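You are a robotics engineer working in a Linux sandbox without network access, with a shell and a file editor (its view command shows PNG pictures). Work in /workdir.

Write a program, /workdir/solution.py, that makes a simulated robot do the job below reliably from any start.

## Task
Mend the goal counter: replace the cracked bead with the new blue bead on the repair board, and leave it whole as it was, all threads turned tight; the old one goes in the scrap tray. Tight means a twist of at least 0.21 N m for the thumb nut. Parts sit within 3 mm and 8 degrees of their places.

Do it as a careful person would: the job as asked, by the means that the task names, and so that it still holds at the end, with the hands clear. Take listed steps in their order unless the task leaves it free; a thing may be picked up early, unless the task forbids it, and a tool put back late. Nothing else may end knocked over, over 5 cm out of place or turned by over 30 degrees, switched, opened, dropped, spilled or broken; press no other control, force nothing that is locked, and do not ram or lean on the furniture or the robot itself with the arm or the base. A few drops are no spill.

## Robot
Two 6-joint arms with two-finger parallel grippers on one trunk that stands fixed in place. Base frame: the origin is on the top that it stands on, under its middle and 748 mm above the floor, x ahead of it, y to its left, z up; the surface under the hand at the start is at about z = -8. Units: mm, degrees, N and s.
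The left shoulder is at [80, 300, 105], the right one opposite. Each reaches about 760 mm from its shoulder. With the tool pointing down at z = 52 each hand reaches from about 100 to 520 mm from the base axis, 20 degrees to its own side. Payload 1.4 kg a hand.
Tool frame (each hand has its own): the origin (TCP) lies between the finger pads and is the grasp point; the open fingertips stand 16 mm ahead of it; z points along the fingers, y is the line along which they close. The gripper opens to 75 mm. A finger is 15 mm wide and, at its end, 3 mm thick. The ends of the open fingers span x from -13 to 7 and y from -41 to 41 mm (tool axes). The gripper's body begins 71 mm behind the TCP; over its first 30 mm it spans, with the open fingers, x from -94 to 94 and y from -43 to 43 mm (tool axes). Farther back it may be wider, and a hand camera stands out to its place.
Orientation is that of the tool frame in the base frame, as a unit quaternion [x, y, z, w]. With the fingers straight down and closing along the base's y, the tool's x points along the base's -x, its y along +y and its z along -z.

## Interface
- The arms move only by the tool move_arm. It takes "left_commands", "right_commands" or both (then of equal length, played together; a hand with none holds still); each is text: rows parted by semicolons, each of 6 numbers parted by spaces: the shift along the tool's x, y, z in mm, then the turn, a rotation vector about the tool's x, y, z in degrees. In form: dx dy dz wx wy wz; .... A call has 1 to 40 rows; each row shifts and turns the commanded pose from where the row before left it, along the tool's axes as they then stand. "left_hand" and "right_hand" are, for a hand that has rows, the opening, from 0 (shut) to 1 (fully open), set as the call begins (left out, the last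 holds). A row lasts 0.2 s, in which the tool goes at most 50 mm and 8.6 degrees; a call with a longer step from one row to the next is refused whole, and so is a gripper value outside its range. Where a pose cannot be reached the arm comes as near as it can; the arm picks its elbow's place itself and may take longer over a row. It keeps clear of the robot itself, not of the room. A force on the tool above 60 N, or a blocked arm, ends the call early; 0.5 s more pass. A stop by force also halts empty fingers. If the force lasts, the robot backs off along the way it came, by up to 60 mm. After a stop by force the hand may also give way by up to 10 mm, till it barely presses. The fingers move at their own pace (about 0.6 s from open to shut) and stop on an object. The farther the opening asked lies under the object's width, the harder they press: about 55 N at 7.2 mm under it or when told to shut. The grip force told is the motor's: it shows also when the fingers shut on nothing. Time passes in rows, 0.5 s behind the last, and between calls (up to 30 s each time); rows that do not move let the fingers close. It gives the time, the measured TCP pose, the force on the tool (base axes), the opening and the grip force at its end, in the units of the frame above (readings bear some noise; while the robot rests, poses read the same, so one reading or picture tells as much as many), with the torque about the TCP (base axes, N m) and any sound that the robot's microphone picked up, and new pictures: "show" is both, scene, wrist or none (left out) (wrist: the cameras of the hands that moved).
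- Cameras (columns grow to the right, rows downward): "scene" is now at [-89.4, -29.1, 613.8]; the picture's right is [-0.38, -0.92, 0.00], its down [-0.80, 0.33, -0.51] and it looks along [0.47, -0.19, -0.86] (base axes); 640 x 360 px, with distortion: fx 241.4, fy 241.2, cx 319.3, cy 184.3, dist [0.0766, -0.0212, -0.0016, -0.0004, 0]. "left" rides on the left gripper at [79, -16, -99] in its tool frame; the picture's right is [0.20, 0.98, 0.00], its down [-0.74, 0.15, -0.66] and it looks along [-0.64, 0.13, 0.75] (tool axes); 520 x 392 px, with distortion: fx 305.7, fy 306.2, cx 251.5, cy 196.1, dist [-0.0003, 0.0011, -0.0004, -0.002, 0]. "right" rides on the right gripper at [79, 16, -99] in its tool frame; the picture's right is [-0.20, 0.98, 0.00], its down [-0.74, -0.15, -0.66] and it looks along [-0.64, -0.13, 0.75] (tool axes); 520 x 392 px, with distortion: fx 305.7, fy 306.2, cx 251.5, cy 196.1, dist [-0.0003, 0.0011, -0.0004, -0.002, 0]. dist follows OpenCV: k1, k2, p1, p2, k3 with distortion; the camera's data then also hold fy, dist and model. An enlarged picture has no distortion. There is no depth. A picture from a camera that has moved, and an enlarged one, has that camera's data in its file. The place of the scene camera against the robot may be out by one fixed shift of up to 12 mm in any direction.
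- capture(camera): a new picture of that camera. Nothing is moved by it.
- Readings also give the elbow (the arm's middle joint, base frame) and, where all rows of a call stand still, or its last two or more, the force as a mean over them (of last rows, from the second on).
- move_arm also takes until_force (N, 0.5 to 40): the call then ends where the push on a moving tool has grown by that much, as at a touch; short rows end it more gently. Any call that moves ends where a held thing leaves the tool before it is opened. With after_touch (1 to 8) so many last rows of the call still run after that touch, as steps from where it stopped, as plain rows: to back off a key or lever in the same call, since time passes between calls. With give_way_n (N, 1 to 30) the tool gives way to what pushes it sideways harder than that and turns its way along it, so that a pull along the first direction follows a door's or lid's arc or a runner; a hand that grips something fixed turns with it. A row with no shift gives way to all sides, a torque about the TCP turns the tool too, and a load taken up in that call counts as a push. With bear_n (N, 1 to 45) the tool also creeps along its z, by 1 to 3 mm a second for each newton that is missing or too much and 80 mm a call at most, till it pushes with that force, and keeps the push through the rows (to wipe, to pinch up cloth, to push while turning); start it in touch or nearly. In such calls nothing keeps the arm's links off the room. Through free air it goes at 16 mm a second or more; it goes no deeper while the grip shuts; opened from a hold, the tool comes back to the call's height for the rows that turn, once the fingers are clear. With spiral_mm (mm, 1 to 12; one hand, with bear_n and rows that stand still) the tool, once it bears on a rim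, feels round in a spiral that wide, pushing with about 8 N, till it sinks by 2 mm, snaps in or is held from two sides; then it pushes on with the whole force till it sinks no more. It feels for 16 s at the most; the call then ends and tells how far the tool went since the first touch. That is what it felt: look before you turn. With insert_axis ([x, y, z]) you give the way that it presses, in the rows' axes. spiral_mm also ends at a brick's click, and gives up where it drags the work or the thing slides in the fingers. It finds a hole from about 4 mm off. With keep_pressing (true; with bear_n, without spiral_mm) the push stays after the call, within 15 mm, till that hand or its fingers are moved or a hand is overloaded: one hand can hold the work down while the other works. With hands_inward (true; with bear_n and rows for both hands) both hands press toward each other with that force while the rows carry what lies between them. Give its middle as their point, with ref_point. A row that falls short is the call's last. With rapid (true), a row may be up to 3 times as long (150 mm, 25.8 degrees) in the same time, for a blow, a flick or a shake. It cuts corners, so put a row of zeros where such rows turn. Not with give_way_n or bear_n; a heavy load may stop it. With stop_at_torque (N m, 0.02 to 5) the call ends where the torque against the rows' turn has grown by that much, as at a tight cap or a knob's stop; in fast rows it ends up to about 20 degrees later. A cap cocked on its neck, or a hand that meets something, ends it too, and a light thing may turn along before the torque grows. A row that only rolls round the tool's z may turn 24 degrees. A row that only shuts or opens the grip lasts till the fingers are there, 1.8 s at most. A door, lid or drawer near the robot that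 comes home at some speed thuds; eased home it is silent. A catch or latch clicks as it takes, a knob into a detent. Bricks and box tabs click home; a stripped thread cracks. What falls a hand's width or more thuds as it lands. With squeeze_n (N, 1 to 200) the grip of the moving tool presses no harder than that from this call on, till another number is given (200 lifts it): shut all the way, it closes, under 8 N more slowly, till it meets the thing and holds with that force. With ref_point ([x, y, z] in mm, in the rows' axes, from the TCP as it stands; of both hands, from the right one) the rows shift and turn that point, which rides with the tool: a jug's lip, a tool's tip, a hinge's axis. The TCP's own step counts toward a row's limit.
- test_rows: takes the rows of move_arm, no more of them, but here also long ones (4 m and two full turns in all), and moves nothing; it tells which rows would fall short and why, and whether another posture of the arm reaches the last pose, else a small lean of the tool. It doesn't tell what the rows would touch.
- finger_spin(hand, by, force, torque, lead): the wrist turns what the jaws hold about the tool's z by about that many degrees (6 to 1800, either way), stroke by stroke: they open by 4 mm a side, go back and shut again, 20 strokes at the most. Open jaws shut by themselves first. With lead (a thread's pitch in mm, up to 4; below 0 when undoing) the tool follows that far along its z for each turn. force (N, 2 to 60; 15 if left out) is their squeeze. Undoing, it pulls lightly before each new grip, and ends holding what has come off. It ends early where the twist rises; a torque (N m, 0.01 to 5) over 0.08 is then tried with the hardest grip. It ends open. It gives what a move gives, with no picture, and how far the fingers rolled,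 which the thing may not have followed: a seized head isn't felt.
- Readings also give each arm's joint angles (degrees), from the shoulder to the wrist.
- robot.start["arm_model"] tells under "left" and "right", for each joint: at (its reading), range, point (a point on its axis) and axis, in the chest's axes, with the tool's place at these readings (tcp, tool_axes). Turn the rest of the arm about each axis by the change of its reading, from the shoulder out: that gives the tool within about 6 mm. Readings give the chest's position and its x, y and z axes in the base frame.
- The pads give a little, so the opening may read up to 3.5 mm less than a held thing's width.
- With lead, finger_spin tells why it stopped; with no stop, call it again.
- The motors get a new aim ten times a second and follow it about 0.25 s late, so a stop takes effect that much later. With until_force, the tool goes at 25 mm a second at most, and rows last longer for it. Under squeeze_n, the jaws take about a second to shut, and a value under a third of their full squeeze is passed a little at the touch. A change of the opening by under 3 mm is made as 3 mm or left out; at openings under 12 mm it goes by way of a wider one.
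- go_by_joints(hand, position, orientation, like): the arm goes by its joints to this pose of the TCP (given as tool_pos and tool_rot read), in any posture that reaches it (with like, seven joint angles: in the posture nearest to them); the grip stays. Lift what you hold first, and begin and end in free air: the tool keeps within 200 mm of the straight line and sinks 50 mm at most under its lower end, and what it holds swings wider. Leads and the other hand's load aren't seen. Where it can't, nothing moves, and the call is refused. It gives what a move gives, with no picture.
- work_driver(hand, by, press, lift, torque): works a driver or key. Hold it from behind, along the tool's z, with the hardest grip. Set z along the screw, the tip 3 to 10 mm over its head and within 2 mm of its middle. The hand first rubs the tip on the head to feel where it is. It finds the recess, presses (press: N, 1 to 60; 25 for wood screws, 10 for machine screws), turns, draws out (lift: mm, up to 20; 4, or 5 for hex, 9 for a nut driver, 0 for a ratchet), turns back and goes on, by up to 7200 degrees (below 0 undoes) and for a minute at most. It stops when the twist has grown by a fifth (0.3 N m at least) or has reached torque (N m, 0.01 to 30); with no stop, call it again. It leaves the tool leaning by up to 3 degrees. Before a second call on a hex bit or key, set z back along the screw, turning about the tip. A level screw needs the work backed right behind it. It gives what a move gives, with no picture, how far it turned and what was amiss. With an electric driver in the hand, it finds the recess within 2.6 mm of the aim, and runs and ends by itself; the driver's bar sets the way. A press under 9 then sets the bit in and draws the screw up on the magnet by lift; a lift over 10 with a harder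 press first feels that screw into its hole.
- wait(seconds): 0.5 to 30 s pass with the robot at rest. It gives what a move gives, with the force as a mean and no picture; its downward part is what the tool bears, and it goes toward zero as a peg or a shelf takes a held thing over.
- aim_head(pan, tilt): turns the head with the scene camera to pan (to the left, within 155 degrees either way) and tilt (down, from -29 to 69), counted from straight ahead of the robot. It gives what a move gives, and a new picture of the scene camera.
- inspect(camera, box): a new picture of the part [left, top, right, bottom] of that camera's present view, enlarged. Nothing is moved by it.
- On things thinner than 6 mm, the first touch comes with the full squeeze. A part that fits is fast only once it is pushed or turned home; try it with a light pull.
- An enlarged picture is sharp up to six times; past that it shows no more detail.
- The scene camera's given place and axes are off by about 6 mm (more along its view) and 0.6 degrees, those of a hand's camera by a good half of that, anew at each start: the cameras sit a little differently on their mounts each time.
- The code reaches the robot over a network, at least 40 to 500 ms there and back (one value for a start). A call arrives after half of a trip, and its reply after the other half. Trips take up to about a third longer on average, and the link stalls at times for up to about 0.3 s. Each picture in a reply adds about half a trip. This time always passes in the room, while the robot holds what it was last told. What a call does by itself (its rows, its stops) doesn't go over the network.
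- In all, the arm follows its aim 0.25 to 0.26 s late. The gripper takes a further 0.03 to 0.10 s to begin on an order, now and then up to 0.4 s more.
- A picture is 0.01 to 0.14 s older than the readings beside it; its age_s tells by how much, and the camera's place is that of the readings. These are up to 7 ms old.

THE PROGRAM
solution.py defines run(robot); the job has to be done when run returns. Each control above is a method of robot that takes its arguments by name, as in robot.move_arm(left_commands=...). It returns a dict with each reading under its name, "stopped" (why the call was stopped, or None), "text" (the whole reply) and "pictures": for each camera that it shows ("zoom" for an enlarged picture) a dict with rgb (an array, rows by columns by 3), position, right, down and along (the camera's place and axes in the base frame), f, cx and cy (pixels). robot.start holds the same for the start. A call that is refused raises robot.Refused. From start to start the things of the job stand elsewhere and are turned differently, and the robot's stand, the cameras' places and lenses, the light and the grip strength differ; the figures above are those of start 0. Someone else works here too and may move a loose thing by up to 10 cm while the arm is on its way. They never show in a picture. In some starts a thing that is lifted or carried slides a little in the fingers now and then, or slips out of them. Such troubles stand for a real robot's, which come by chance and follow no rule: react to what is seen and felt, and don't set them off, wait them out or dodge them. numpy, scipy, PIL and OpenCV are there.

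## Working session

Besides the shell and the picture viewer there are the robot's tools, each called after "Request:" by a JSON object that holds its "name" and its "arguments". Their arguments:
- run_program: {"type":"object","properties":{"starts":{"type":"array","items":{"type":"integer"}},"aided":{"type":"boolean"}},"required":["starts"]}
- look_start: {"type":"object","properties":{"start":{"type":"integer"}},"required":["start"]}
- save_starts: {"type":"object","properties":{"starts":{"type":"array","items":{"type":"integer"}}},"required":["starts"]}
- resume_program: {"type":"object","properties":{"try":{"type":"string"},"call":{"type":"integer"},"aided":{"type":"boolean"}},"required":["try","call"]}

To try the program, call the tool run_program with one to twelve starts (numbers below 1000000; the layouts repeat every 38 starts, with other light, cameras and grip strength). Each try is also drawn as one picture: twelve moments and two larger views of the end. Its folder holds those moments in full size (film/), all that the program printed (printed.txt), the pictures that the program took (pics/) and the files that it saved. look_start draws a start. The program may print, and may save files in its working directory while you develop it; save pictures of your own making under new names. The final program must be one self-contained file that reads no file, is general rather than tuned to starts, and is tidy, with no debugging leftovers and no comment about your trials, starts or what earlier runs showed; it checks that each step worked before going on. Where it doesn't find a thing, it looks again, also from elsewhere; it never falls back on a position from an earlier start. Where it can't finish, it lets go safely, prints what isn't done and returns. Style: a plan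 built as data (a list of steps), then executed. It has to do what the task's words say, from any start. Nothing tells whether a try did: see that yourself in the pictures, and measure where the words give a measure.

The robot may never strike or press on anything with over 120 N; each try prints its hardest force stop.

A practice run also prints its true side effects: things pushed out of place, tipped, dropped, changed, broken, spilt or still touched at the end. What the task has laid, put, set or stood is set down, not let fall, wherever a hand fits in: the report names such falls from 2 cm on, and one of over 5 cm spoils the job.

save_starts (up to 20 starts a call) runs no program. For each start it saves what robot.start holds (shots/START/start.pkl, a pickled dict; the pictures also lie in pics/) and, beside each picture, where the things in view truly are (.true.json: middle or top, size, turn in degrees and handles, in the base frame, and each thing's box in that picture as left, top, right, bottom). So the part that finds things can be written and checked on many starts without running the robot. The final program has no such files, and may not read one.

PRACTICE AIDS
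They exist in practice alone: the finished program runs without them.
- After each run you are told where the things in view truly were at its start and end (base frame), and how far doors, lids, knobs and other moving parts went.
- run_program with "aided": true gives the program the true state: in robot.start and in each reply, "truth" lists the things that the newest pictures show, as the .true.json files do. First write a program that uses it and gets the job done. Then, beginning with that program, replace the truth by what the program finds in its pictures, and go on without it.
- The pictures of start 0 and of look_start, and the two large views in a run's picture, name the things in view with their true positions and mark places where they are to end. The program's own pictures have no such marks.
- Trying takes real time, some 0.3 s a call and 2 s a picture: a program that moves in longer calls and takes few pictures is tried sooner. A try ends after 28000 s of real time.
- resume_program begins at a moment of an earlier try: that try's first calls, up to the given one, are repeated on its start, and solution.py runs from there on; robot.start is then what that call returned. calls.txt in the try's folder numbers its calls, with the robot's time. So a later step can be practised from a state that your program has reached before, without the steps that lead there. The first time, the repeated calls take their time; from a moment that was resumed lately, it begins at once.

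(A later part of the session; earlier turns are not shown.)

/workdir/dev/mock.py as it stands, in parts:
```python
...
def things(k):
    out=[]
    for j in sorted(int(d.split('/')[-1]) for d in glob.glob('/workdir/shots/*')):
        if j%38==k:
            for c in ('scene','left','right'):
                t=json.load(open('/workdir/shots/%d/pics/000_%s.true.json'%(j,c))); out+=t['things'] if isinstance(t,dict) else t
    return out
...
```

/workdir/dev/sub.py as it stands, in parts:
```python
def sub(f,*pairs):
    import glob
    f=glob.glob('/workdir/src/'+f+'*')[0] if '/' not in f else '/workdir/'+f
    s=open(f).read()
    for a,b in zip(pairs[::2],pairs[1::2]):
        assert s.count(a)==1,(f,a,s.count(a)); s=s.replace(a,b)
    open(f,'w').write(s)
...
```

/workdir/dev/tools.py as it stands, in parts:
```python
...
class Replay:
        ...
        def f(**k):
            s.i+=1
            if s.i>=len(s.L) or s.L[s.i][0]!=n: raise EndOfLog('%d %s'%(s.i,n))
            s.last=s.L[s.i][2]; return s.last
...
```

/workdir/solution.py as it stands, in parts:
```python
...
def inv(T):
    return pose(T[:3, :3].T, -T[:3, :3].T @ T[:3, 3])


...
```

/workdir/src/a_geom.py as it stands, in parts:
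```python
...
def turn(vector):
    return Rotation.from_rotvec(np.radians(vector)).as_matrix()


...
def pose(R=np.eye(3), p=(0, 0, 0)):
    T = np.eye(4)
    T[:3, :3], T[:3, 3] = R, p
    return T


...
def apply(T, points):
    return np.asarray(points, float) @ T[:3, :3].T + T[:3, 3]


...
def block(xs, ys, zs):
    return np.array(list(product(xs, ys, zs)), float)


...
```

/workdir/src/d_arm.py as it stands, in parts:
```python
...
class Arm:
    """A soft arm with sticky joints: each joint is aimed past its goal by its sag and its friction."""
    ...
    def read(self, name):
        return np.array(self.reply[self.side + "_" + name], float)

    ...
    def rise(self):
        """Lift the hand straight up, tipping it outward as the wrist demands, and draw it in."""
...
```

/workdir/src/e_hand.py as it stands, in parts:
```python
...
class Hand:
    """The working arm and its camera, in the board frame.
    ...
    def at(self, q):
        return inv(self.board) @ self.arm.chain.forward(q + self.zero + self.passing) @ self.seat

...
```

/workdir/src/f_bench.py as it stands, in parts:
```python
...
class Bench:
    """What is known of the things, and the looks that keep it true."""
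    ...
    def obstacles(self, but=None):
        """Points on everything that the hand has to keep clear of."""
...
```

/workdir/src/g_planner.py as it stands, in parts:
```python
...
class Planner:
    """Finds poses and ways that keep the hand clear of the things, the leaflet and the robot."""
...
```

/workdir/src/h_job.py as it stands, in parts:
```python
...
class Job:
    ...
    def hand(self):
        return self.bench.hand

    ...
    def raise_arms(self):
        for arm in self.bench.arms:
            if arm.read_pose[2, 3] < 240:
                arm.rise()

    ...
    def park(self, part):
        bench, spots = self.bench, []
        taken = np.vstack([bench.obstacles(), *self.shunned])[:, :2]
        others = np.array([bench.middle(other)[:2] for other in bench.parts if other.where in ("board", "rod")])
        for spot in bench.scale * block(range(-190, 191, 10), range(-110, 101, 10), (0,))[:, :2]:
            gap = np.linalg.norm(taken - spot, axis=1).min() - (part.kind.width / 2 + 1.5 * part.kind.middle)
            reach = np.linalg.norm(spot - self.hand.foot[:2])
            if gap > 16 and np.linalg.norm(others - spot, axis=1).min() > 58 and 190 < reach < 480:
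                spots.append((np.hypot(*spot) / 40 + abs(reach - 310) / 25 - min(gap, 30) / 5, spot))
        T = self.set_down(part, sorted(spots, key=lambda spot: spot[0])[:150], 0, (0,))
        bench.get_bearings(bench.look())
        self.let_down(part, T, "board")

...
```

```bash
cd /workdir && for f in dev/mock.py dev/rec.py dev/tools.py dev/sub.py dev/x2.py tab.py mont.py; do echo "### $f"; cat $f; done; ls runs runs/014_start4; cat shots/0/pics/*scene*.true.json | head -c 3000
```

```text
### dev/mock.py
import glob,sys
for f in sorted(glob.glob('/workdir/src/*.py'))+['/workdir/dev/tools.py']: exec(compile(open(f).read(),f,'exec'))
# kinematic dry run: no vision, perfect arm
def things(k):
    out=[]
    for j in sorted(int(d.split('/')[-1]) for d in glob.glob('/workdir/shots/*')):
        if j%38==k:
            for c in ('scene','left','right'):
                t=json.load(open('/workdir/shots/%d/pics/000_%s.true.json'%(j,c))); out+=t['things'] if isinstance(t,dict) else t
    return out
def dry(k,verbose=False,bead=None,tray=None):
    st=pickle.load(open('/workdir/shots/%d/start.pkl'%k,'rb')); t=things(k); g=lambda n:[x for x in t if x['name']==n]
    b=g('repair board')[0]; s=(b['size'][0]+b['size'][1])/760; B=pose(turn([0,0,b['yaw']]),b['centre'][:2]+[b['foot_top_z'][0]+9*s])
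    class R:
        start=st
        class Refused(Exception): pass
    job=Job(R()); be=job.bench; S=dict(t=0,log=[],start=99)
    def follow(a,path,free=True,rest=4,opening=None,fingers_first=False,**o):
        S['t']+=.2*(len(path)+rest+3*fingers_first)+.7
        if S.get('rise') is a: S['start']=min(Planner(be,75).room(q) for q in [a.q]+list(path))
        a.q=np.array(path[-1])
        if opening is not None: a.width=max(opening,24)
    Arm.follow=follow; Arm.grip=lambda a,opening,**o: follow(a,[a.q],opening=opening,rest=5)
    Job.holds=lambda *a:True; Job.twist=lambda a:1; Hand.trim=lambda *a:True; Hand.find_fingers=lambda a:True
    Bench.look=Bench.see_counter=Bench.get_bearings=Bench.see_on_rod=Bench.see_lying=Bench.spot_tray=lambda *a,**k:True; Bench.frame_lift=lambda *a:0
    be.hand=Hand(min(be.arms,key=lambda arm: np.linalg.norm(arm.chain.points[0]-apply(B,(-40,0,0)))),B,s); S['rise']=be.hand.arm
    job.raise_arms(); S['rise']=None
    nb=[x for x in g('blue bead') if x['centre'][2]<25]; tr=g('scrap tray')
    be.new_bead.where='board'; be.new_bead.T=shift(*(bead or (apply(inv(B),nb[0]['centre'])[:2] if nb else (-140,-110))))
    be.tray=shift(*(tray or (apply(inv(B),tr[0]['centre'])[:2] if tr else (150,-30))))@spin(tr[0]['yaw']-b['yaw'] if tr else 0)
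    be.cracked=be.beads[2]; be.new_bead.seat=be.cracked.seat
    def best(p,options,least,ample,_b=_best):
        r=_b(p,options,least,ample); n=sys._getframe(1).f_code.co_name
        if r is not True and n!='reach_round':
            o=[o for o in options if o[2] is r]
            room=min(p.room(p.hand.joints(T)) for T in o[0][1]) if o else -1
            S['log'].append('%s:%s/%.0f'%(n[:2],None if r is None else ','.join('%.0f'%v for v in (r if isinstance(r,tuple) else r[:2,3])),room))
        return r
    Planner.best=best
    def rr(j,n): e=_rr(j,n); S['log'].append('sw%.0f'%(e[1]-e[0])); return e
    Job.reach_round=rr
    t0=time.time(); ok=execute(job,[Step('learn',Job.learn_hand),Step('b',Job.stand_back)]+repair_plan(be))
    print(k,be.hand.arm.side[0],ok,'r%.0f o%.0f st%.0f t%.0f cpu%.0f'%(np.hypot(*be.hand.foot[:2]),be.hand.outward((0,0)),S['start'],S['t'],time.time()-t0),' '.join(x for x in S['log'] if verbose or x[:2] in ('dr','wa','sw') or 'None' in x or x is [y for y in S['log'] if y[:2]=='pi'][0]))
_best=Planner.best; _rr=Job.reach_round
if __name__=='__main__':
    for k in sys.argv[2:]: dry(int(k),sys.argv[1]=='v')
### dev/rec.py


# ---- development logging
import pickle, time, traceback
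np.set_printoptions(precision=2, suppress=True, linewidth=200, sign=' ', floatmode='fixed')
LOG = []
class Rec:
    def __init__(s, robot): s.r = robot; s.start = robot.start; s.Refused = robot.Refused; s.last = robot.start; LOG.append(('start', {}, robot.start))
    def __getattr__(s, n):
        def f(**k):
            r = getattr(s.r, n)(**k); LOG.append((n, k, r)); s.last = r
            extra = [l for l in r['text'].split('\n') if not l.startswith(('time_s', 'left', 'right', 'chest', 'head')) or 'reach' in l]
            if n not in ('inspect', 'capture', 'aim_head') and (extra or r['stopped']): print('   [%d] %s' % (len(LOG) - 1, ' | '.join(extra)[:300]))
            return r
        return f
def truth(r, name):
    t = r['truth']; t = t['things'] if isinstance(t, dict) else t
    return [x for x in t if x['name'] == name]
_run = run
def run(robot):
    t = time.process_time()
    try: _run(Rec(robot))
    except Exception: traceback.print_exc(file=__import__('sys').stdout)
    finally:
        print('cpu %.0f calls %d' % (time.process_time() - t, len(LOG)))
        pickle.dump(LOG, open('log.pkl', 'wb'))
### dev/tools.py
import pickle,glob,sys,time,json,os
sys.path.insert(0,'/workdir')
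from mont import mont
np.set_printoptions(precision=2,suppress=True,linewidth=200,sign=' ',floatmode='fixed')
def draw(view, shape, T, k=2, im=None, col=(0, 255, 0)):
    if im is None: im = cv2.resize(view.rgb[..., ::-1], None, fx=k, fy=k, interpolation=cv2.INTER_CUBIC)
    for u in (view.outline(shape, T)[0] + .5) * k - .5: cv2.circle(im, tuple(np.rint(u * 8).astype(int)), 7, col, -1, cv2.LINE_AA, 3)
    return im
def tool_pose(r, side): return pose(Rotation.from_quat(r[side + '_tool_rot']).as_matrix(), r[side + '_tool_pos'])
def read_log(run):
    f=open(run+'/log.pkl','rb'); out=[]
    while True:
        try: x=pickle.load(f)
        except Exception: break
        if isinstance(x,list): return x
        for p in x[2].get('pictures',{}).values():
            if p['rgb'].ndim<3: p['rgb']=cv2.imdecode(p['rgb'],1)
        out.append(x)
    return out
class EndOfLog(BaseException): pass
class Replay:
    class Refused(Exception): pass
    def __init__(s,run):
        s.L=[x for x in read_log(run) if x[0]!='mark']; s.i=0; s.start=s.last=s.L[0][2]
    def __getattr__(s,n):
        def f(**k):
            s.i+=1
            if s.i>=len(s.L) or s.L[s.i][0]!=n: raise EndOfLog('%d %s'%(s.i,n))
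            s.last=s.L[s.i][2]; return s.last
        return f
def rectify(v,z,lim=(-260,260,-180,180),k=2):
    x,y=np.meshgrid(np.arange(lim[0],lim[1],1/k),np.arange(lim[3],lim[2],-1/k))
    uv=v.pixels(apply(inv(v.T),np.dstack([x,y,0*x+z]))).astype(np.float32)
    return cv2.remap(v.rgb[...,::-1].copy(),uv,None,cv2.INTER_CUBIC)
### dev/sub.py
def sub(f,*pairs):
    import glob
    f=glob.glob('/workdir/src/'+f+'*')[0] if '/' not in f else '/workdir/'+f
    s=open(f).read()
    for a,b in zip(pairs[::2],pairs[1::2]):
        assert s.count(a)==1,(f,a,s.count(a)); s=s.replace(a,b)
    open(f,'w').write(s)
def redef(f,name,text):
    import glob,re
    f=glob.glob('/workdir/src/'+f+'*')[0]; s=open(f).read()
    m=list(re.finditer(r'^( *)def %s\(.*\n(?:\1 +.*\n|\n(?=\1 +\S))*'%name,s,re.M)); assert len(m)==1,(name,len(m))
    open(f,'w').write(s[:m[0].start()]+text.lstrip('\n')+s[m[0].end()+(not text):])
### dev/x2.py
def ramp(total, top=8.2):
    n = int(abs(total) / top) + 3
    v = np.minimum(np.minimum(np.arange(n) + 1, n - np.arange(n)), 3.0)
    return np.cumsum(v) / v.sum()
def run(robot):
    H = setup(robot); A = H.arm
    def see(z):
        v = H.look(BOX * H.scale); T0 = H.tool; ok = H.locate(v, model(H.scale, nut=False))
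        f = v.fit(Shape().add(NUT.shape, H.scale), inv(v.T) @ shift(z=z), np.diag([.3, .3, 2, .5, .5, 0])[:, :5])
        print('  see', ok, step_of(inv(T0) @ H.tool)[:3], 'nut', step_of(v.T @ f.T), '%.2f' % f.quality, [(x['centre'], x['yaw']) for x in truth(robot.last, 'thumb nut')])
        return (v.T @ f.T)[2, 3]
    z = see(144 * H.scale)
    def G(yaw, dz=0): return grip_pose(shift(z=z + dz), NUT, H.radial + yaw, 28, H.scale)
    W = 60
    H.glide(G(-W, 25), opening=44); z = see(z); H.glide(G(-W), pace=8)
    for i in range(50):
        H.trim(G(-W), (1.3, 1.2))
        A.grip(0, squeeze_n=50)
        A.follow(H.trace([G(W * (2 * t - 1), 0.3 * t) for t in ramp(2 * W)]), free=False)
        print(i, 'turned', A.width, '%.1f' % (yaw_tilt(H.tool)[0] - H.radial), A.read('mean force'), A.read('moment'), H.tool[:3, 3] - G(W)[:3, 3])
        z += 0.31
        if i == 1 or i > 17:
            T = H.tool
            for dz in ((2, 4, 6, 8, 10, 12) if i == 1 else (4,)):
                H.glide(shift(z=dz) @ T, free=False); up = H.tool[2, 3] - T[2, 3]
                print('   pull', dz, H.tool[:3, 3] - T[:3, 3], A.read('mean force'))
                if up > 2: break
            if i > 1 and up > 2: break
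            H.glide(T, free=False)
        A.grip(44)
        A.follow(H.trace([G(W * (1 - 2 * t)) for t in ramp(2 * W)]))
        if i % 4 == 0: z = see(z)
    z = see(z + up)
    for dz in (5, 10):
        H.glide(shift(z=dz) @ H.tool, free=False); z = see(z + dz)
    for a in (30, 0, -40):
        H.glide(G(a)); H.look([(-25, -25, 125), (25, 40, 175), (-25, 40, 175), (25, -25, 125)]); see(z)
### tab.py
import json,pickle,numpy as np
import sys
for s in map(int,sys.argv[1:]):
    th={}
    for c in ['scene','left','right']:
        for t in json.load(open(f'shots/{s}/pics/000_{c}.true.json'))['things']:
            th[(t['name'],tuple(t.get('centre',t.get('top'))))]=t
    d=pickle.load(open(f'shots/{s}/start.pkl','rb'))
    T=list(th.values())
    b=[t for t in T if t['name']=='repair board'][0]
    a=np.radians(b['yaw']);R=np.array([[np.cos(a),np.sin(a)],[-np.sin(a),np.cos(a)]])
    st=[];oth=[]
    for t in T:
        if 'centre' not in t: continue
        l=R@(np.array(t['centre'][:2])-b['centre'][:2])
        if t['name'] in('repair board',):continue
        if np.hypot(*l)<15: st.append((t['centre'][2],t['name'][:2]))
        elif 'bead' in t['name'] or t['name'] in('scrap tray','goal counter leaflet'): oth.append((t['name'][:6],l.round().astype(int).tolist(),t.get('tilt')))
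    print(s,b['centre'],b['yaw'],b['size'],b['foot_top_z'][0],' '.join(n for z,n in sorted(st) if n!='co'),oth,d['head pan, tilt'])
### mont.py
import sys,cv2,numpy as np
def mont(files,out,cols=3,scale=1,label=True):
    ims=[cv2.imread(f) if isinstance(f,str) else f for f in files]
    h=max(i.shape[0] for i in ims);w=max(i.shape[1] for i in ims)
    rows=(len(ims)+cols-1)//cols
    M=np.zeros((rows*h,cols*w,3),np.uint8)
    for k,i in enumerate(ims):
        i=i.copy()
        if label and isinstance(files[k],str): cv2.putText(i,files[k].split('/')[-1][:-4],(3,14),0,0.5,(0,255,255),1)
        M[k//cols*h:k//cols*h+i.shape[0],k%cols*w:k%cols*w+i.shape[1]]=i
    if scale!=1: M=cv2.resize(M,None,fx=scale,fy=scale,interpolation=cv2.INTER_AREA if scale<1 else cv2.INTER_CUBIC)
    cv2.imwrite(out,M)
if __name__=='__main__':
    mont(sys.argv[4:],sys.argv[1],int(sys.argv[2]),float(sys.argv[3]))
runs:
003_start1
004_start11
005_start4
006_start4
008_start0
008_start4
008_start9
009_start4
010_start0
010_start13
010_start4
011_start13
012_start13
013_start4
014_start4

runs/014_start4:
calls.txt
film
film.png
log.pkl
pics
printed.txt
solution.py
{"time_s": 0.0, "things": [{"name": "blue bead", "centre": [323.0, -203.0, 37.0], "size": [25.0, 25.0, 13.0], "yaw": -43.0, "tilt": 0, "foot_top_z": [30.0, 43.0], "box": [314, 153, 322, 157]}, {"name": "blue bead", "centre": [323.0, -203.0, 50.0], "size": [25.0, 25.0, 13.0], "yaw": -43.0, "tilt": 0, "foot_top_z": [43.0, 57.0], "box": [314, 150, 322, 155]}, {"name": "blue bead", "centre": [157.0, -182.0, 7.0], "size": [25.0, 25.0, 13.0], "yaw": 107.0, "tilt": 0, "foot_top_z": [1.0, 14.0], "box": [330, 202, 339, 211]}, {"name": "blue bead", "centre": [323.0, -203.0, 77.0], "size": [25.0, 25.0, 13.0], "yaw": -43.0, "tilt": 0, "foot_top_z":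 [70.0, 83.0], "box": [313, 143, 322, 149]}, {"name": "white bead", "centre": [323.0, -203.0, 90.0], "size": [25.0, 25.0, 13.0], "yaw": -43.0, "tilt": 0, "foot_top_z": [83.0, 97.0], "box": [313, 140, 322, 146]}, {"name": "rubber bumper", "centre": [323.0, -203.0, 101.0], "size": [21.0, 21.0, 9.0], "yaw": -43.0, "tilt": 0, "foot_top_z": [97.0, 105.0], "box": [314, 137, 322, 142]}, {"name": "end bracket", "centre": [329.0, -196.0, 131.0], "size": [38.0, 53.0, 13.0], "yaw": -43.0, "tilt": 0, "foot_top_z": [125.0, 138.0], "box": [303, 120, 326, 140]}, {"name": "thumb nut", "centre": [323.0, -203.0, 144.0], "size": [29.0, 29.0, 12.0], "yaw": -43.0, "tilt": 0, "foot_top_z": [138.0, 151.0], "box": [312, 122, 323, 133]}, {"name": "cracked bead", "centre": [323.0, -203.0, 63.0], "size": [25.0, 25.0, 13.0], "yaw": -43.0, "tilt": 0, "foot_top_z": [57.0, 70.0], "box": [314, 146, 322, 152]}, {"name": "scrap", "top": [409.0, -321.0, 5.0], "size": [91.0, 91.0], "yaw": -43.0}, {"name": "scrap tray", "centre": [409.0, -321.0, 12.0], "size": [97.0, 97.0, 22.0], "yaw": -43.0, "tilt": 0, "foot_top_z": [1.0, 22.0], "box": [323, 112, 359, 143]}, {"name": "counter frame", "centre": [328.0, -197.0, 76.0], "size": [38.0, 50.0, 151.0], "yaw": -43.0, "tilt": 0, "foot_top_z": [1.0, 152.0], "box": [305, 124, 325, 163]}, {"name": "repair board", "centre": [323.0, -203.0, 6.0], "size": [439.0, 286.0, 28.0], "yaw": -43.0, "tilt": 0, "foot_top_z": [-8.0, 20.0], "box": [242, 102, 380, 242]}, {"name": "goal counter leaflet", "centre": [500.0, -11.0, 125.0], "size": [420.0, 193.0, 265.0], "yaw": -44.0, "tilt": 0, "foot_top_z": [-8.0, 257.0], "box": [122, 10, 295, 203]}, {"name": "linen napkin", "centre": [720.0, -541.0, 9.0], "corners": [[684.0, -445.0, -6.0], [631.0, -441.0, -7.0], [703.0, -600.0, 9.0], [817.0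, -550.0, 13.0]], "top_z": 40.0, "own_corners": [[724.0, -515.0, -7.0], [807.0, -569.0, -5.0], [817.0, -550.0, 13.0], [631.0, -441.0, -7.0]], "lies_open": 0.28, "box": [345, 43, 373, 74]}]}
```

View /workdir/start0/pics/000_scene.png

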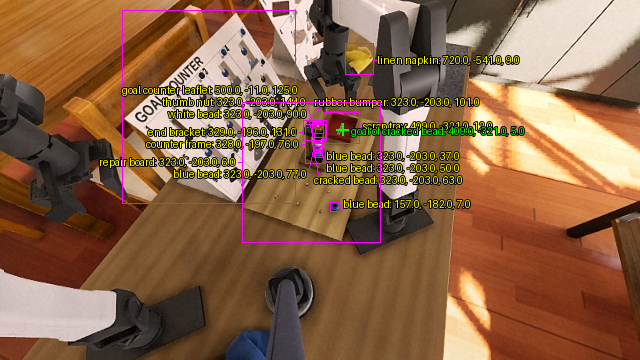

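```bash
cd /workdir && python3 - <<'E'
exec(open('dev/sub.py').read())
sub('dev/mock.py',"job.raise_arms(); S['rise']=None","job.raise_arms(); S['rise']=None; be.head=np.eye(4); S['job']=job; globals()['LAST']=S")
E
python3 tab.py $(seq 0 37) | cut -c1-230
```

```text
0 [323.0, -203.0, 6.0] -43.0 [439.0, 286.0, 28.0] -8.0 bl bl cr bl wh ru en th [('blue b', [-136, -98], 0), ('scrap ', [143, -28], 0), ('goal c', [-1, 261], 0)] [-22.4, 59.5]
1 [335.0, 343.0, 13.0] -94.0 [435.0, 284.0, 27.0] -1.0 ru bl bl cr bl wh ru en th [('scrap ', [141, -28], 0), ('goal c', [-11, 264], 0)] [36.1, 48.3]
2 [336.0, -179.0, 14.0] -39.0 [462.0, 301.0, 29.0] 0.0 bl bl cr bl wh ru en th [('blue b', [-198, -67], 0), ('scrap ', [150, -30], 0), ('goal c', [-2, 265], 0)] [-19.1, 58.6]
3 [312.0, 108.0, 11.0] -89.0 [455.0, 297.0, 29.0] -4.0 bl bl cr bl wh ru en th [('blue b', [-88, -40], 0), ('goal c', [-15, 273], 0), ('scrap ', [1, -123], 0)] [-11.6, 56.1]
4 [344.0, 190.0, 8.0] -91.0 [431.0, 281.0, 27.0] -5.0 bl bl cr bl wh ru en th [('blue b', [-102, -45], 0), ('goal c', [-14, 263], 0), ('scrap ', [142, -28], 0)] [24.7, 58.0]
5 [324.0, 387.0, 10.0] -85.0 [441.0, 288.0, 28.0] -4.0 bl bl cr bl wh ru en th [('blue b', [-72, -81], 0), ('scrap ', [144, -29], 0)] [24.6, 49.6]
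6 [279.0, 278.0, 10.0] -92.0 [428.0, 279.0, 27.0] -4.0 bl bl cr bl wh ru en th [('goal c', [13, 268], 0), ('scrap ', [139, -28], 0)] [17.5, 53.9]
7 [323.0, 118.0, 11.0] -87.0 [497.0, 324.0, 31.0] -4.0 bl bl cr bl wh ru en th [('blue b', [-191, -97], 0), ('goal c', [-1, 269], 0), ('scrap ', [23, -105], 0)] [24.2, 54.8]
8 [355.0, -99.0, 14.0] -42.0 [474.0, 309.0, 30.0] -1.0 bl bl cr bl wh ru en th [('blue b', [-134, 22], 0), ('scrap ', [155, -30], 0), ('goal c', [-7, 275], 0)] [-0.7, 43.1]
9 [333.0, 326.0, 9.0] -92.0 [479.0, 312.0, 30.0] -6.0 bl bl cr bl wh ru en th [('blue b', [-115, 21], 0), ('scrap ', [156, -33], 0), ('goal c', [2, 269], 0)] [25.4, 45.3]
10 [278.0, 350.0, 14.0] -83.0 [439.0, 286.0, 28.0] 0.0 bl bl cr bl wh ru en th [('goal c', [8, 266], 0), ('scrap ', [143, -29], 0)] [32.9, 45.0]
11 [372.0, 257.0, 5.0] -95.0 [451.0, 294.0, 28.0] -9.0 bl bl cr bl wh ru en th [('blue b', [-196, -39], 0), ('scrap ', [148, -28], 0)] [5.7, 57.2]
12 [287.0, -164.0, 6.0] -92.0 [483.0, 315.0, 30.0] -9.0 bl bl cr bl wh ru en th [('blue b', [-116, -24], 0), ('scrap ', [157, -32], 0), ('goal c', [3, 273], 0)] [-22.7, 53.9]
13 [343.0, 234.0, 15.0] -94.0 [482.0, 315.0, 30.0] -1.0 bl bl cr bl wh ru en th [('blue b', [-186, -44], 0), ('goal c', [-8, 271], 0), ('scrap ', [158, -32], 0)] [41.9, 55.0]
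14 [343.0, 181.0, 14.0] -93.0 [440.0, 287.0, 28.0] 0.0 bl bl cr bl wh ru en th [('blue b', [-106, -130], 0), ('goal c', [-73, 262], 0), ('scrap ', [144, -28], 0)] [38.3, 61.8]
15 [348.0, 351.0, 13.0] -91.0 [494.0, 322.0, 31.0] -3.0 ru bl bl cr bl wh ru en th [('scrap ', [109, -1], 0), ('goal c', [17, 273], 0)] [50.8, 42.3]
16 [320.0, -206.0, 10.0] -46.0 [478.0, 312.0, 30.0] -5.0 bl bl cr bl wh ru en th [('blue b', [-97, -130], 0), ('scrap ', [155, -31], 0), ('goal c', [0, 271], 0)] [-37.0, 60.5]
17 [352.0, 345.0, 11.0] -96.0 [437.0, 285.0, 28.0] -3.0 ru bl bl cr bl wh ru en th [('blue b', [-88, -22], 0), ('goal c', [19, 276], 0), ('scrap ', [-26, -138], 0)] [53.0, 48.7]
18 [273.0, 3.0, 6.0] -97.0 [453.0, 296.0, 29.0] -9.0 bl bl cr bl wh ru en th [('blue b', [-84, 24], 0), ('goal c', [-18, 275], 0)] [0.6, 58.6]
19 [315.0, 352.0, 11.0] -89.0 [438.0, 285.0, 28.0] -3.0 bl bl cr bl wh ru en th [('scrap ', [143, -29], 0), ('goal c', [-1, 267], 0)] [41.9, 51.2]
20 [329.0, 347.0, 9.0] -93.0 [480.0, 313.0, 30.0] -6.0 bl bl cr bl wh ru en [('blue b', [-173, -125], 0), ('goal c', [-6, 274], 0), ('scrap ', [-36, -100], 0)] [58.3, 49.3]
21 [329.0, 288.0, 4.0] -91.0 [430.0, 280.0, 27.0] -10.0 bl bl cr bl wh ru th [('goal c', [-34, 270], 0), ('scrap ', [26, -93], 0)] [11.9, 58.2]
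22 [328.0, 346.0, 6.0] -92.0 [481.0, 314.0, 30.0] -9.0 bl bl cr bl wh ru en th [('blue b', [62, 14], 0), ('goal c', [-2, 269], 0), ('scrap ', [2, -94], 0)] [44.4, 51.8]
23 [317.0, 58.0, 14.0] -95.0 [468.0, 305.0, 30.0] 0.0 bl bl cr bl wh ru en th [('blue b', [76, 33], 0), ('scrap ', [6, -110], 0), ('goal c', [0, 270], 0)] [15.5, 58.4]
24 [351.0, 144.0, 11.0] -97.0 [428.0, 279.0, 27.0] -3.0 bl bl cr bl wh ru en th [('blue b', [-89, 32], 0), ('goal c', [26, 269], 0), ('scrap ', [139, -28], 0)] [-8.5, 49.4]
25 [319.0, 255.0, 11.0] -93.0 [434.0, 283.0, 27.0] -3.0 bl bl cr bl wh ru en th [('goal c', [-18, 269], 0), ('scrap ', [141, -29], 0)] [15.7, 50.0]
26 [327.0, -193.0, 12.0] -46.0 [440.0, 287.0, 28.0] -2.0 bl bl cr bl wh ru en th [('blue b', [-147, -54], 0), ('scrap ', [143, -29], 0), ('goal c', [-24, 264], 0)] [-25.9, 49.0]
27 [279.0, 413.0, 5.0] -90.0 [429.0, 279.0, 27.0] -8.0 bl bl cr bl wh ru en th [('blue b', [-133, -18], 0), ('scrap ', [-26, -103], 0), ('goal c', [-69, 271], 0)] [58.1, 43.6]
28 [283.0, 398.0, 13.0] -92.0 [481.0, 313.0, 30.0] -3.0 bl bl cr bl wh ru en th [('blue b', [-130, -153], 0), ('scrap ', [156, -32], 0)] [60.4, 50.6]
29 [326.0, 399.0, 11.0] -91.0 [462.0, 301.0, 29.0] -4.0 bl bl cr bl wh ru en th [('blue b', [-154, 7], 0), ('scrap ', [151, -30], 0)] [61.7, 60.5]
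30 [308.0, 196.0, 9.0] -89.0 [449.0, 293.0, 28.0] -6.0 bl bl cr bl wh ru en th [('blue b', [-133, 14], 0), ('goal c', [33, 265], 0), ('scrap ', [147, -30], 0)] [42.4, 57.6]
31 [365.0, 263.0, 13.0] -93.0 [484.0, 316.0, 31.0] -2.0 ru bl bl cr bl wh ru en th [('blue b', [65, 6], 0), ('scrap ', [158, -31], 0)] [11.6, 58.6]
32 [362.0, 272.0, 5.0] -92.0 [453.0, 295.0, 29.0] -10.0 bl bl cr bl wh ru en th [('blue b', [-179, -119], 0), ('scrap ', [148, -30], 0)] [51.7, 44.7]
33 [363.0, -137.0, 9.0] -87.0 [435.0, 284.0, 27.0] -5.0 ru bl bl cr bl wh ru en th [('blue b', [71, 46], 0), ('scrap ', [142, -29], 0), ('goal c', [-59, 267], 0)] [-34.4, 52.8]
34 [328.0, 198.0, 11.0] -92.0 [435.0, 284.0, 27.0] -3.0 bl bl cr bl wh ru en th [('blue b', [-74, -111], 0), ('goal c', [1, 270], 0), ('scrap ', [142, -28], 0)] [2.7, 62.6]
35 [354.0, 77.0, 11.0] -93.0 [441.0, 287.0, 28.0] -3.0 bl bl cr bl wh ru en th [('blue b', [-55, 43], 0), ('scrap ', [29, -102], 0), ('goal c', [-9, 274], 0)] [-7.9, 61.5]
36 [335.0, 202.0, 8.0] -90.0 [479.0, 312.0, 30.0] -7.0 bl bl cr bl wh ru en th [('blue b', [-71, -43], 0), ('goal c', [1, 270], 0), ('scrap ', [156, -32], 0)] [10.1, 43.1]
37 [286.0, 43.0, 10.0] -90.0 [425.0, 277.0, 27.0] -3.0 bl bl cr bl wh ru en th [('blue b', [-61, 38], 0), ('goal c', [7, 269], 0), ('scrap ', [-2, -101], 0)] [-25.7, 65.1]
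```

```bash
cd /workdir && (time python3 dev/mock.py v 0) 2>&1 | tail -20
```

```text
Trying to put the cracked bead in the scrap tray: there is no place to set the blue bead down.
Trying to put the cracked bead in the scrap tray: there is no place to set the blue bead down.
Trying to put the cracked bead in the scrap tray: there is no place to set the blue bead down.
Trying to put the cracked bead in the scrap tray: there is no place to set the blue bead down.
Trying to put the cracked bead in the scrap tray: there is no place to set the blue bead down.
Trying to put the cracked bead in the scrap tray: there is no place to set the blue bead down.
Not done: put the cracked bead in the scrap tray; put on the new bead; put on the blue bead; put on the blue bead; put on the bumper; put on the end bracket; run the thumb nut down; tighten the thumb nut; look the counter over; take the hand away.
0 r False r281 o63 st47 t391 cpu2 fa:-38,-76/50 fa:16,-47/51 fa:-47,-16/51 fa:-62,-58/30 fa:-3,-85/38 sw130 se:-124,38/18 dr:0,28/14 se:29,-108/27 dr:0,28/4 se:-67,95/17 dr:0,28/6 se:143,-29/15 dr:0,28/6 se:86,67/19 dr:0,28/4 se:None/-1 se:None/-1 se:None/-1 se:None/-1 se:None/-1 se:None/-1 se:-134,95/16

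real	0m2.614s
user	0m2.733s
sys	0m0.048s
```

```bash
cd /workdir && python3 - <<'E'
exec(open('dev/sub.py').read())
sub('h',"""        taken = np.vstack([bench.obstacles(), *self.shunned])[:, :2]
""","""        tray_floor = apply(bench.tray, block((-25, 0, 25), (-25, 0, 25), (0,)))
        taken = np.vstack([bench.obstacles(), tray_floor, *self.shunned])[:, :2]
""")
E
(python3 dev/mock.py q $(seq 0 18) > /tmp/m1.txt 2>&1 & python3 dev/mock.py q $(seq 19 37) > /tmp/m2.txt 2>&1; wait); cat /tmp/m1.txt /tmp/m2.txt | uniq | cut -c1-260
```

```text
0 r True r281 o63 st47 t769 cpu3 sw130 dr:0,28/14 dr:0,28/4 dr:0,28/6 dr:0,28/6 dr:0,28/4 pi:54,32/15 wa:0,0/6 wa:0,0/5 wa:0,0/5 wa:0,0/4 wa:0,0/14 wa:0,0/7 sw130 sw130
1 l True r278 o103 st20 t773 cpu3 sw120 dr:0,28/14 dr:0,28/4 dr:0,28/6 dr:0,28/6 dr:0,28/5 pi:141,32/24 wa:0,0/6 wa:0,0/6 wa:0,0/5 wa:0,0/4 wa:0,0/13 wa:0,0/7 sw120 sw120
2 r True r301 o63 st44 t782 cpu3 sw120 dr:0,28/15 dr:0,28/4 dr:0,28/6 dr:0,28/6 dr:0,36/6 pi:146,32/12 wa:0,0/3 wa:0,0/6 wa:0,0/5 wa:0,0/4 wa:0,0/14 wa:0,0/8 sw120 sw120
3 l True r317 o52 st28 t782 cpu3 sw120 dr:0,28/14 dr:0,28/4 dr:0,28/6 dr:0,28/6 dr:0,32/4 pi:72,32/13 wa:0,0/4 wa:0,0/6 wa:0,0/5 wa:0,0/4 wa:0,0/13 wa:0,0/8 sw120 sw120
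4 l True r305 o70 st34 t763 cpu3 sw130 dr:0,28/14 dr:0,28/4 dr:0,28/6 dr:0,28/6 dr:0,28/6 pi:99,32/11 wa:0,0/6 wa:0,0/6 wa:0,0/5 wa:0,0/4 wa:0,0/13 wa:0,0/7 sw130 sw130
5 l True r278 o103 st93 t776 cpu3 sw120 dr:0,28/14 dr:0,28/4 dr:0,28/6 dr:0,28/6 dr:0,28/4 pi:136,32/11 wa:0,0/6 wa:0,0/5 wa:0,0/6 wa:0,0/4 wa:0,0/13 wa:0,0/7 sw120 sw120
6 l True r220 o86 st3 t785 cpu3 sw120 dr:0,28/14 dr:0,28/4 dr:0,28/6 dr:0,28/5 dr:8,28/4 pi:179,32/20 wa:8,0/4 wa:8,0/6 wa:8,0/5 wa:0,0/4 wa:0,0/13 wa:0,0/7 sw120 sw120
7 l True r320 o52 st33 t816 cpu3 sw110 dr:0,28/15 dr:0,28/4 dr:0,28/6 dr:0,28/6 dr:0,40/5 pi:38,32/8 wa:0,9/4 wa:0,0/6 wa:0,0/6 wa:0,0/4 wa:0,0/14 wa:0,0/8 sw110 sw110
8 r True r357 o76 st82 t806 cpu3 sw110 dr:0,28/15 dr:0,28/4 dr:0,28/6 dr:0,28/6 dr:0,36/5 pi:98,32/13 wa:0,3/3 wa:0,0/6 wa:0,0/6 wa:0,0/4 wa:0,0/14 wa:0,0/8 sw110 sw110
9 l True r274 o97 st20 t806 cpu3 sw110 dr:0,28/15 dr:0,28/4 dr:0,28/6 dr:0,28/6 dr:0,36/4 pi:117,32/14 wa:0,6/5 wa:0,0/6 wa:0,0/6 wa:0,0/4 wa:0,0/14 wa:0,0/8 sw110 sw110
10 l True r224 o96 st4 t802 cpu3 sw110 dr:0,28/14 dr:0,28/4 dr:0,28/6 dr:0,28/5 dr:8,28/3 pi:175,32/18 wa:16,0/2 wa:16,0/4 wa:0,0/4 wa:0,0/4 wa:0,0/13 wa:0,0/7 sw110 sw110
11 l True r315 o87 st89 t766 cpu3 sw130 dr:0,28/14 dr:0,28/4 dr:0,28/6 dr:0,28/6 dr:0,32/5 pi:123,32/21 wa:0,0/5 wa:0,0/6 wa:0,0/6 wa:0,0/4 wa:0,0/13 wa:0,0/8 sw130 sw130
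12 r True r265 o123 st6 t817 cpu3 sw110 dr:0,28/15 dr:0,28/4 dr:0,28/6 dr:0,28/6 dr:0,40/6 pi:93,32/11 wa:0,6/5 wa:0,0/5 wa:0,0/6 wa:0,0/4 wa:0,0/14 wa:0,0/8 sw110 sw110
13 l True r291 o81 st7 t801 cpu3 sw110 dr:0,28/15 dr:0,28/4 dr:0,28/6 dr:0,28/6 dr:0,36/3 pi:120,32/15 wa:0,6/4 wa:0,0/5 wa:0,0/6 wa:0,0/4 wa:0,0/14 wa:0,0/8 sw110 sw110
14 l True r307 o70 st39 t785 cpu3 sw120 dr:0,28/14 dr:0,28/4 dr:0,28/6 dr:0,28/6 dr:0,28/4 pi:131,32/26 wa:0,0/6 wa:0,0/6 wa:0,0/6 wa:0,0/4 wa:0,0/13 wa:0,0/7 sw120 sw120
15 l True r293 o101 st2 t811 cpu3 sw110 dr:0,28/15 dr:0,28/4 dr:0,28/6 dr:0,28/6 dr:0,40/6 pi:138,32/20 wa:0,9/5 wa:0,0/6 wa:0,0/5 wa:0,0/5 wa:0,0/14 wa:0,0/8 sw110 sw110
16 r True r276 o66 st39 t806 cpu3 sw110 dr:0,28/15 dr:0,28/4 dr:0,28/6 dr:0,28/6 dr:0,36/4 pi:42,32/14 wa:0,3/3 wa:0,0/5 wa:0,0/5 wa:0,0/4 wa:0,0/15 wa:0,0/8 sw110 sw110
17 l True r295 o105 st4 t765 cpu3 sw130 dr:0,28/14 dr:0,28/4 dr:0,28/6 dr:0,28/6 dr:0,28/5 pi:122,32/9 wa:0,0/5 wa:0,0/5 wa:0,0/5 wa:0,0/4 wa:0,0/13 wa:0,0/7 sw130 sw130
18 l True r366 o43 st26 t802 cpu3 sw120 dr:0,28/14 dr:0,28/4 dr:0,28/6 dr:0,28/6 dr:0,32/5 pi:66,32/14 wa:0,0/4 wa:0,0/5 wa:0,0/6 wa:0,0/4 wa:0,0/14 wa:0,0/8 sw120 sw120
19 l True r260 o101 st37 t771 cpu3 sw120 dr:0,28/14 dr:0,28/4 dr:0,28/6 dr:0,28/6 dr:0,28/4 pi:152,32/15 wa:0,0/6 wa:0,0/5 wa:0,0/5 wa:0,0/4 wa:0,0/13 wa:0,0/7 sw120 sw120
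20 l True r273 o103 st23 t806 cpu3 sw110 dr:0,28/15 dr:0,28/4 dr:0,28/6 dr:0,28/6 dr:0,36/4 pi:149,32/11 wa:0,6/5 wa:0,0/6 wa:0,0/6 wa:0,0/4 wa:0,0/14 wa:0,0/8 sw110 sw110
21 l True r269 o88 st28 t772 cpu3 sw130 dr:0,28/14 dr:0,28/4 dr:0,28/6 dr:0,28/6 dr:0,28/6 pi:150,32/9 wa:0,0/6 wa:0,0/5 wa:0,0/5 wa:0,0/4 wa:0,0/13 wa:0,0/7 sw130 sw130
22 l True r272 o102 st23 t787 cpu3 sw120 dr:0,28/15 dr:0,28/4 dr:0,28/6 dr:0,28/6 dr:0,36/3 pi:179,32/10 wa:0,6/5 wa:0,0/6 wa:0,0/6 wa:0,0/4 wa:0,0/14 wa:0,0/8 sw120 sw120
23 l True r353 o52 st53 t810 cpu3 sw110 dr:0,28/15 dr:0,28/4 dr:0,28/6 dr:0,28/6 dr:0,36/6 pi:86,32/10 wa:0,3/5 wa:0,0/5 wa:0,0/6 wa:0,0/4 wa:0,0/14 wa:0,0/8 sw110 sw110
24 l True r330 o69 st74 t764 cpu3 sw130 dr:0,28/14 dr:0,28/4 dr:0,28/6 dr:0,28/6 dr:0,28/6 pi:85,32/20 wa:0,0/5 wa:0,0/5 wa:0,0/6 wa:0,0/4 wa:0,0/12 wa:0,0/7 sw130 sw130
25 l True r263 o83 st37 t770 cpu3 sw120 dr:0,28/14 dr:0,28/4 dr:0,28/6 dr:0,28/6 dr:0,28/5 pi:156,32/18 wa:0,0/6 wa:0,0/5 wa:0,0/6 wa:0,0/4 wa:0,0/13 wa:0,0/7 sw120 sw120
26 r True r287 o68 st45 t785 cpu3 sw120 dr:0,28/14 dr:0,28/4 dr:0,28/6 dr:0,28/6 dr:0,28/4 pi:50,32/11 wa:0,0/6 wa:0,0/6 wa:0,0/5 wa:0,0/4 wa:0,0/13 wa:0,0/7 sw120 sw120
27 l True r246 o117 st84 t769 cpu3 sw130 dr:0,28/14 dr:0,28/4 dr:0,28/6 dr:0,28/6 dr:0,28/6 pi:141,32/11 wa:0,0/6 wa:0,0/6 wa:0,0/6 wa:0,0/4 wa:0,0/13 wa:0,0/7 sw130 sw130
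28 l True r244 o116 st83 t820 cpu3 sw110 dr:0,28/15 dr:0,28/4 dr:0,28/6 dr:0,28/6 dr:0,36/4 pi:164,32/11 wa:0,6/5 wa:0,0/6 wa:0,0/5 wa:0,0/4 wa:0,0/14 wa:0,0/8 sw110 sw110
Trying to put on the new bead: there is no free way.
Not done: put on the new bead; put on the blue bead; put on the blue bead; put on the bumper; put on the end bracket; run the thumb nut down; tighten the thumb nut; look the counter over; take the hand away.
29 l False r284 o111 st93 t396 cpu3 sw120 dr:0,28/15 dr:0,28/4 dr:0,28/6 dr:0,28/6 dr:0,36/6 pi:204,32/11
30 l True r269 o66 st33 t774 cpu3 sw120 dr:0,28/14 dr:0,28/4 dr:0,28/6 dr:0,28/6 dr:0,32/5 pi:75,32/10 wa:0,0/5 wa:0,0/5 wa:0,0/6 wa:0,0/4 wa:0,0/14 wa:0,0/7 sw120 sw120
31 l True r307 o86 st32 t804 cpu3 sw110 dr:0,28/15 dr:0,28/4 dr:0,28/6 dr:0,28/6 dr:0,40/6 pi:175,32/10 wa:0,6/4 wa:0,0/6 wa:0,0/6 wa:0,0/4 wa:0,0/14 wa:0,0/8 sw110 sw110
32 l True r303 o87 st89 t765 cpu3 sw130 dr:0,28/14 dr:0,28/4 dr:0,28/6 dr:0,28/6 dr:0,32/5 pi:131,32/10 wa:0,0/5 wa:0,0/5 wa:0,0/6 wa:0,0/4 wa:0,0/13 wa:0,0/8 sw130 sw130
33 r True r344 o115 st82 t767 cpu3 sw130 dr:0,28/14 dr:0,28/4 dr:0,28/6 dr:0,28/6 dr:0,28/5 pi:102,32/11 wa:0,0/5 wa:0,0/5 wa:0,0/5 wa:0,0/4 wa:0,0/14 wa:0,0/7 sw130 sw130
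34 l True r287 o71 st29 t764 cpu3 sw130 dr:0,28/14 dr:0,28/4 dr:0,28/6 dr:0,28/6 dr:0,28/5 pi:123,32/27 wa:0,0/6 wa:0,0/5 wa:0,0/6 wa:0,0/4 wa:0,0/13 wa:0,0/7 sw130 sw130
35 l True r369 o56 st82 t791 cpu3 sw120 dr:0,28/14 dr:0,28/4 dr:0,28/6 dr:0,28/6 dr:0,28/4 pi:-4,32/6 wa:0,0/6 wa:0,0/5 wa:0,0/5 wa:0,0/4 wa:0,0/13 wa:0,0/7 sw120 sw120
36 l True r292 o70 st19 t790 cpu3 sw120 dr:0,28/15 dr:0,28/4 dr:0,28/6 dr:0,28/6 dr:0,36/4 pi:53,32/15 wa:0,3/3 wa:0,0/6 wa:0,0/6 wa:0,0/4 wa:0,0/14 wa:0,0/8 sw120 sw120
37 l True r342 o41 st8 t781 cpu4 sw130 dr:0,28/14 dr:0,28/4 dr:0,28/6 dr:0,28/6 dr:0,28/6 pi:3,32/12 wa:0,0/6 wa:0,0/5 wa:0,0/5 wa:0,0/4 wa:0,0/13 wa:0,0/7 sw130 sw130
```

```bash
cd /workdir && df -h . | tail -1; du -sh runs shots; ls runs/014_start4/pics | head -20; ls runs/014_start4/pics | wc -l; head -30 runs/014_start4/calls.txt | cut -c1-150; cat runs/014_start4/pics/$(ls runs/014_start4/pics | grep json | sed -n 8p) | head -c 600
```

```text
/dev/vda        252G  2.4G   79G   3% /
402M	runs
160M	shots
000_left.json
000_left.png
000_right.json
000_right.png
000_scene.json
000_scene.png
004_left.json
004_left.png
006_zoom.json
006_zoom.png
009_zoom.json
009_zoom.png
012_zoom.json
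012_zoom.png
014_zoom.json
014_zoom.png
017_zoom.json
017_zoom.png
018_zoom.json
018_zoom.png
50
1 2.5 s move_arm
2 5.4 s move_arm
3 5.5 s capture
4 9.2 s move_arm
5 9.4 s inspect
6 13.1 s move_arm
7 13.2 s inspect
8 18.1 s move_arm
9 18.3 s inspect
10 21.8 s move_arm
11 21.9 s inspect
12 24.4 s move_arm
13 24.6 s inspect
14 24.9 s inspect
15 29.4 s move_arm
16 29.6 s inspect
17 32.2 s move_arm
18 33.9 s move_arm
19 35.6 s move_arm
20 37.5 s move_arm
21 42.4 s move_arm
22 44.3 s move_arm
23 49.1 s move_arm
24 49.4 s inspect
25 51.4 s move_arm
26 56.3 s move_arm
27 58.1 s move_arm
28 60.0 s move_arm
29 61.9 s move_arm
30 63.8 s move_arm
{"position": [165.5, 239.7, 212.9], "right": [0.1703, 0.9776, -0.1238], "down": [0.4183, 0.0421, 0.9074], "along": [0.8923, -0.2062, -0.4017], "f": 348.9, "cx": 283.7, "cy": 223.5, "age_s": 0.035}
```

```bash
cd /workdir && cat > t.py <<'E'
__name__='x'
exec(open('dev/mock.py').read())
import io,contextlib
for k in (6,10,12,13,15,17,37,36,1,9):
    st=pickle.load(open('/workdir/shots/%d/start.pkl'%k,'rb')); t=things(k); g=lambda n:[x for x in t if x['name']==n]
    b=g('repair board')[0]; s=(b['size'][0]+b['size'][1])/760; B=pose(turn([0,0,b['yaw']]),b['centre'][:2]+[b['foot_top_z'][0]+9*s])
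    class R: start=st
    be=Bench(R())
    for arm in be.arms:
        be.hand=Hand(arm,B,s); P=Planner(be,75)
        def follow(a,path,**o):
            def room(q):
                local=apply(inv(be.hand.at(q)),P.points); return min((f[:,:3]@local.T+f[:,3:]).max(0).min() for f in P.body.solids)
            r=[room(q) for q in [a.q]+list(path)]; r2=[P.room(q) for q in [a.q]+list(path)]
            if min(r2)<25: print(k,arm.side,a.read_pose[:3,3].round(),B[:3,3].round(),'\n  ',np.round(r).astype(int),'\n  ',np.round(r2).astype(int))
        Arm.follow=follow; arm.rise()
E
python3 t.py
```

```text
6 left [ 397.00  294.00  128.00] [ 279.00  278.00    4.00] 
   [  66   68   72   79   82   87   93  100  103  105  106  107  111  111  108  104  102   99   98   97   97] 
   [   3    6   13   25   36   48   61   73   86   94   97  101  106  105  103  101   99   97   95   93   93]
6 right [ 398.00 -294.00  121.00] [ 279.00  278.00    4.00] 
   [ 486  486  486  485  485  485  484  484  483  483  483  483  484  484  485  486  487  487  488  488  489] 
   [-20 -17  -9   2  14  26  39  51  64  72  75  79  88 103 104 102 100  98  95  94  93]
10 left [ 397.00  294.00  130.00] [ 278.00  350.00    9.00] 
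   [  59   60   64   70   76   81   86   90   93   95   96   97  101  106  103   99   97   94   92   92   92] 
   [   4    7   14   25   36   48   60   72   85   93   96   97  101  105  103   99   97   94   92   92   92]
12 right [ 397.00 -294.00  126.00] [ 287.00 -164.00    0.00] 
   [  65   65   65   67   70   73   78   85   94   98   99  101   98   94   90   87   84   84   85   88   88] 
   [   6    9   16   27   39   51   63   76   88   96   99  101   98   94   90   87   84   84   85   88   88]
13 left [ 397.00  298.00  116.00] [ 343.00  234.00    8.00] 
   [  9   8   7   7   9  13  20  30  41  49  51  53  55  55  54  57  62  65  72  78  80] 
   [  9   8   7   7   9  13  20  30  41  49  51  53  55  55  54  57  62  65  72  78  80]
13 right [ 397.00 -294.00  122.00] [ 343.00  234.00    8.00] 
   [ 435  435  435  434  434  433  433  432  432  431  431  431  432  432  433  434  434  435  436  436  436] 
   [  24   27   34   46   57   70   82   94  103  105  106  106  106  105  103  102  100   97   95   94   93]
15 left [ 397.00  302.00  116.00] [ 348.00  351.00    7.00] 
   [  4   4   2   2   4   8  17  30  41  49  52  52  53  49  53  56  60  65  74  79  82] 
   [  4   4   2   2   4   8  17  30  41  49  52  52  53  49  53  56  60  65  74  79  82]
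17 left [ 398.00  299.00  115.00] [ 352.00  345.00    6.00] 
   [   4    4    4    5    8   19   31   42   54   61   64   65   62   62   67   71   75   84   93   98  101] 
   [  4   4   4   5   8  19  31  42  54  61  64  65  62  62  67  71  75  84  93  93  93]
17 right [ 398.00 -294.00  122.00] [ 352.00  345.00    6.00] 
   [ 549  549  548  548  547  547  546  546  545  545  545  545  545  546  547  547  548  549  550  550  550] 
   [   2    5   12   24   35   48   60   72   85   93   96  100  106  105  104  102  100   98   96   94   94]
37 left [ 397.00  294.00  114.00] [ 286.00   43.00    5.00] 
   [  87   90   99  112  124  135  145  153  160  163  164  166  170  176  182  184  184  185  185  186  186] 
   [   8   10   18   30   42   54   67   80   93  101  104  107  106  105  103  101   99   97   95   93   93]
37 right [ 398.00 -294.00  121.00] [ 286.00   43.00    5.00] 
   [ 252  252  252  252  251  251  251  250  250  250  250  250  250  251  252  253  254  255  256  256  256] 
   [   8   11   18   30   42   54   66   79   91   99  103  107  106  105  104  102  100   98   95   94   93]
36 left [ 397.00  294.00  114.00] [ 335.00  202.00    2.00] 
   [ 19  20  21  26  29  31  34  40  50  58  61  60  62  66  62  63  67  71  75  79  82] 
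   [ 19  20  21  26  29  31  34  40  50  58  61  60  62  66  62  63  67  71  75  79  82]
1 left [ 398.00  298.00  118.00] [ 335.00  343.00    8.00] 
   [ 20  20  20  21  24  29  36  45  56  63  66  65  66  70  68  69  73  78  81  86  89] 
   [ 20  20  20  21  24  29  36  45  56  63  66  65  66  70  68  69  73  78  81  86  89]
1 right [ 397.00 -293.00  125.00] [ 335.00  343.00    8.00] 
   [ 547  547  547  546  546  545  545  544  544  543  543  543  544  545  545  546  547  548  549  549  549] 
   [  10   13   20   31   43   55   67   80   92  100  103  107  106  105  104  102  100   98   95   94   94]
9 left [ 398.00  300.00  121.00] [ 333.00  326.00    3.00] 
   [ 21  20  20  20  22  27  33  41  51  58  61  60  60  64  63  62  66  70  74  76  78] 
   [ 21  20  20  20  22  27  33  41  51  58  61  60  60  64  63  62  66  70  74  76  78]
```

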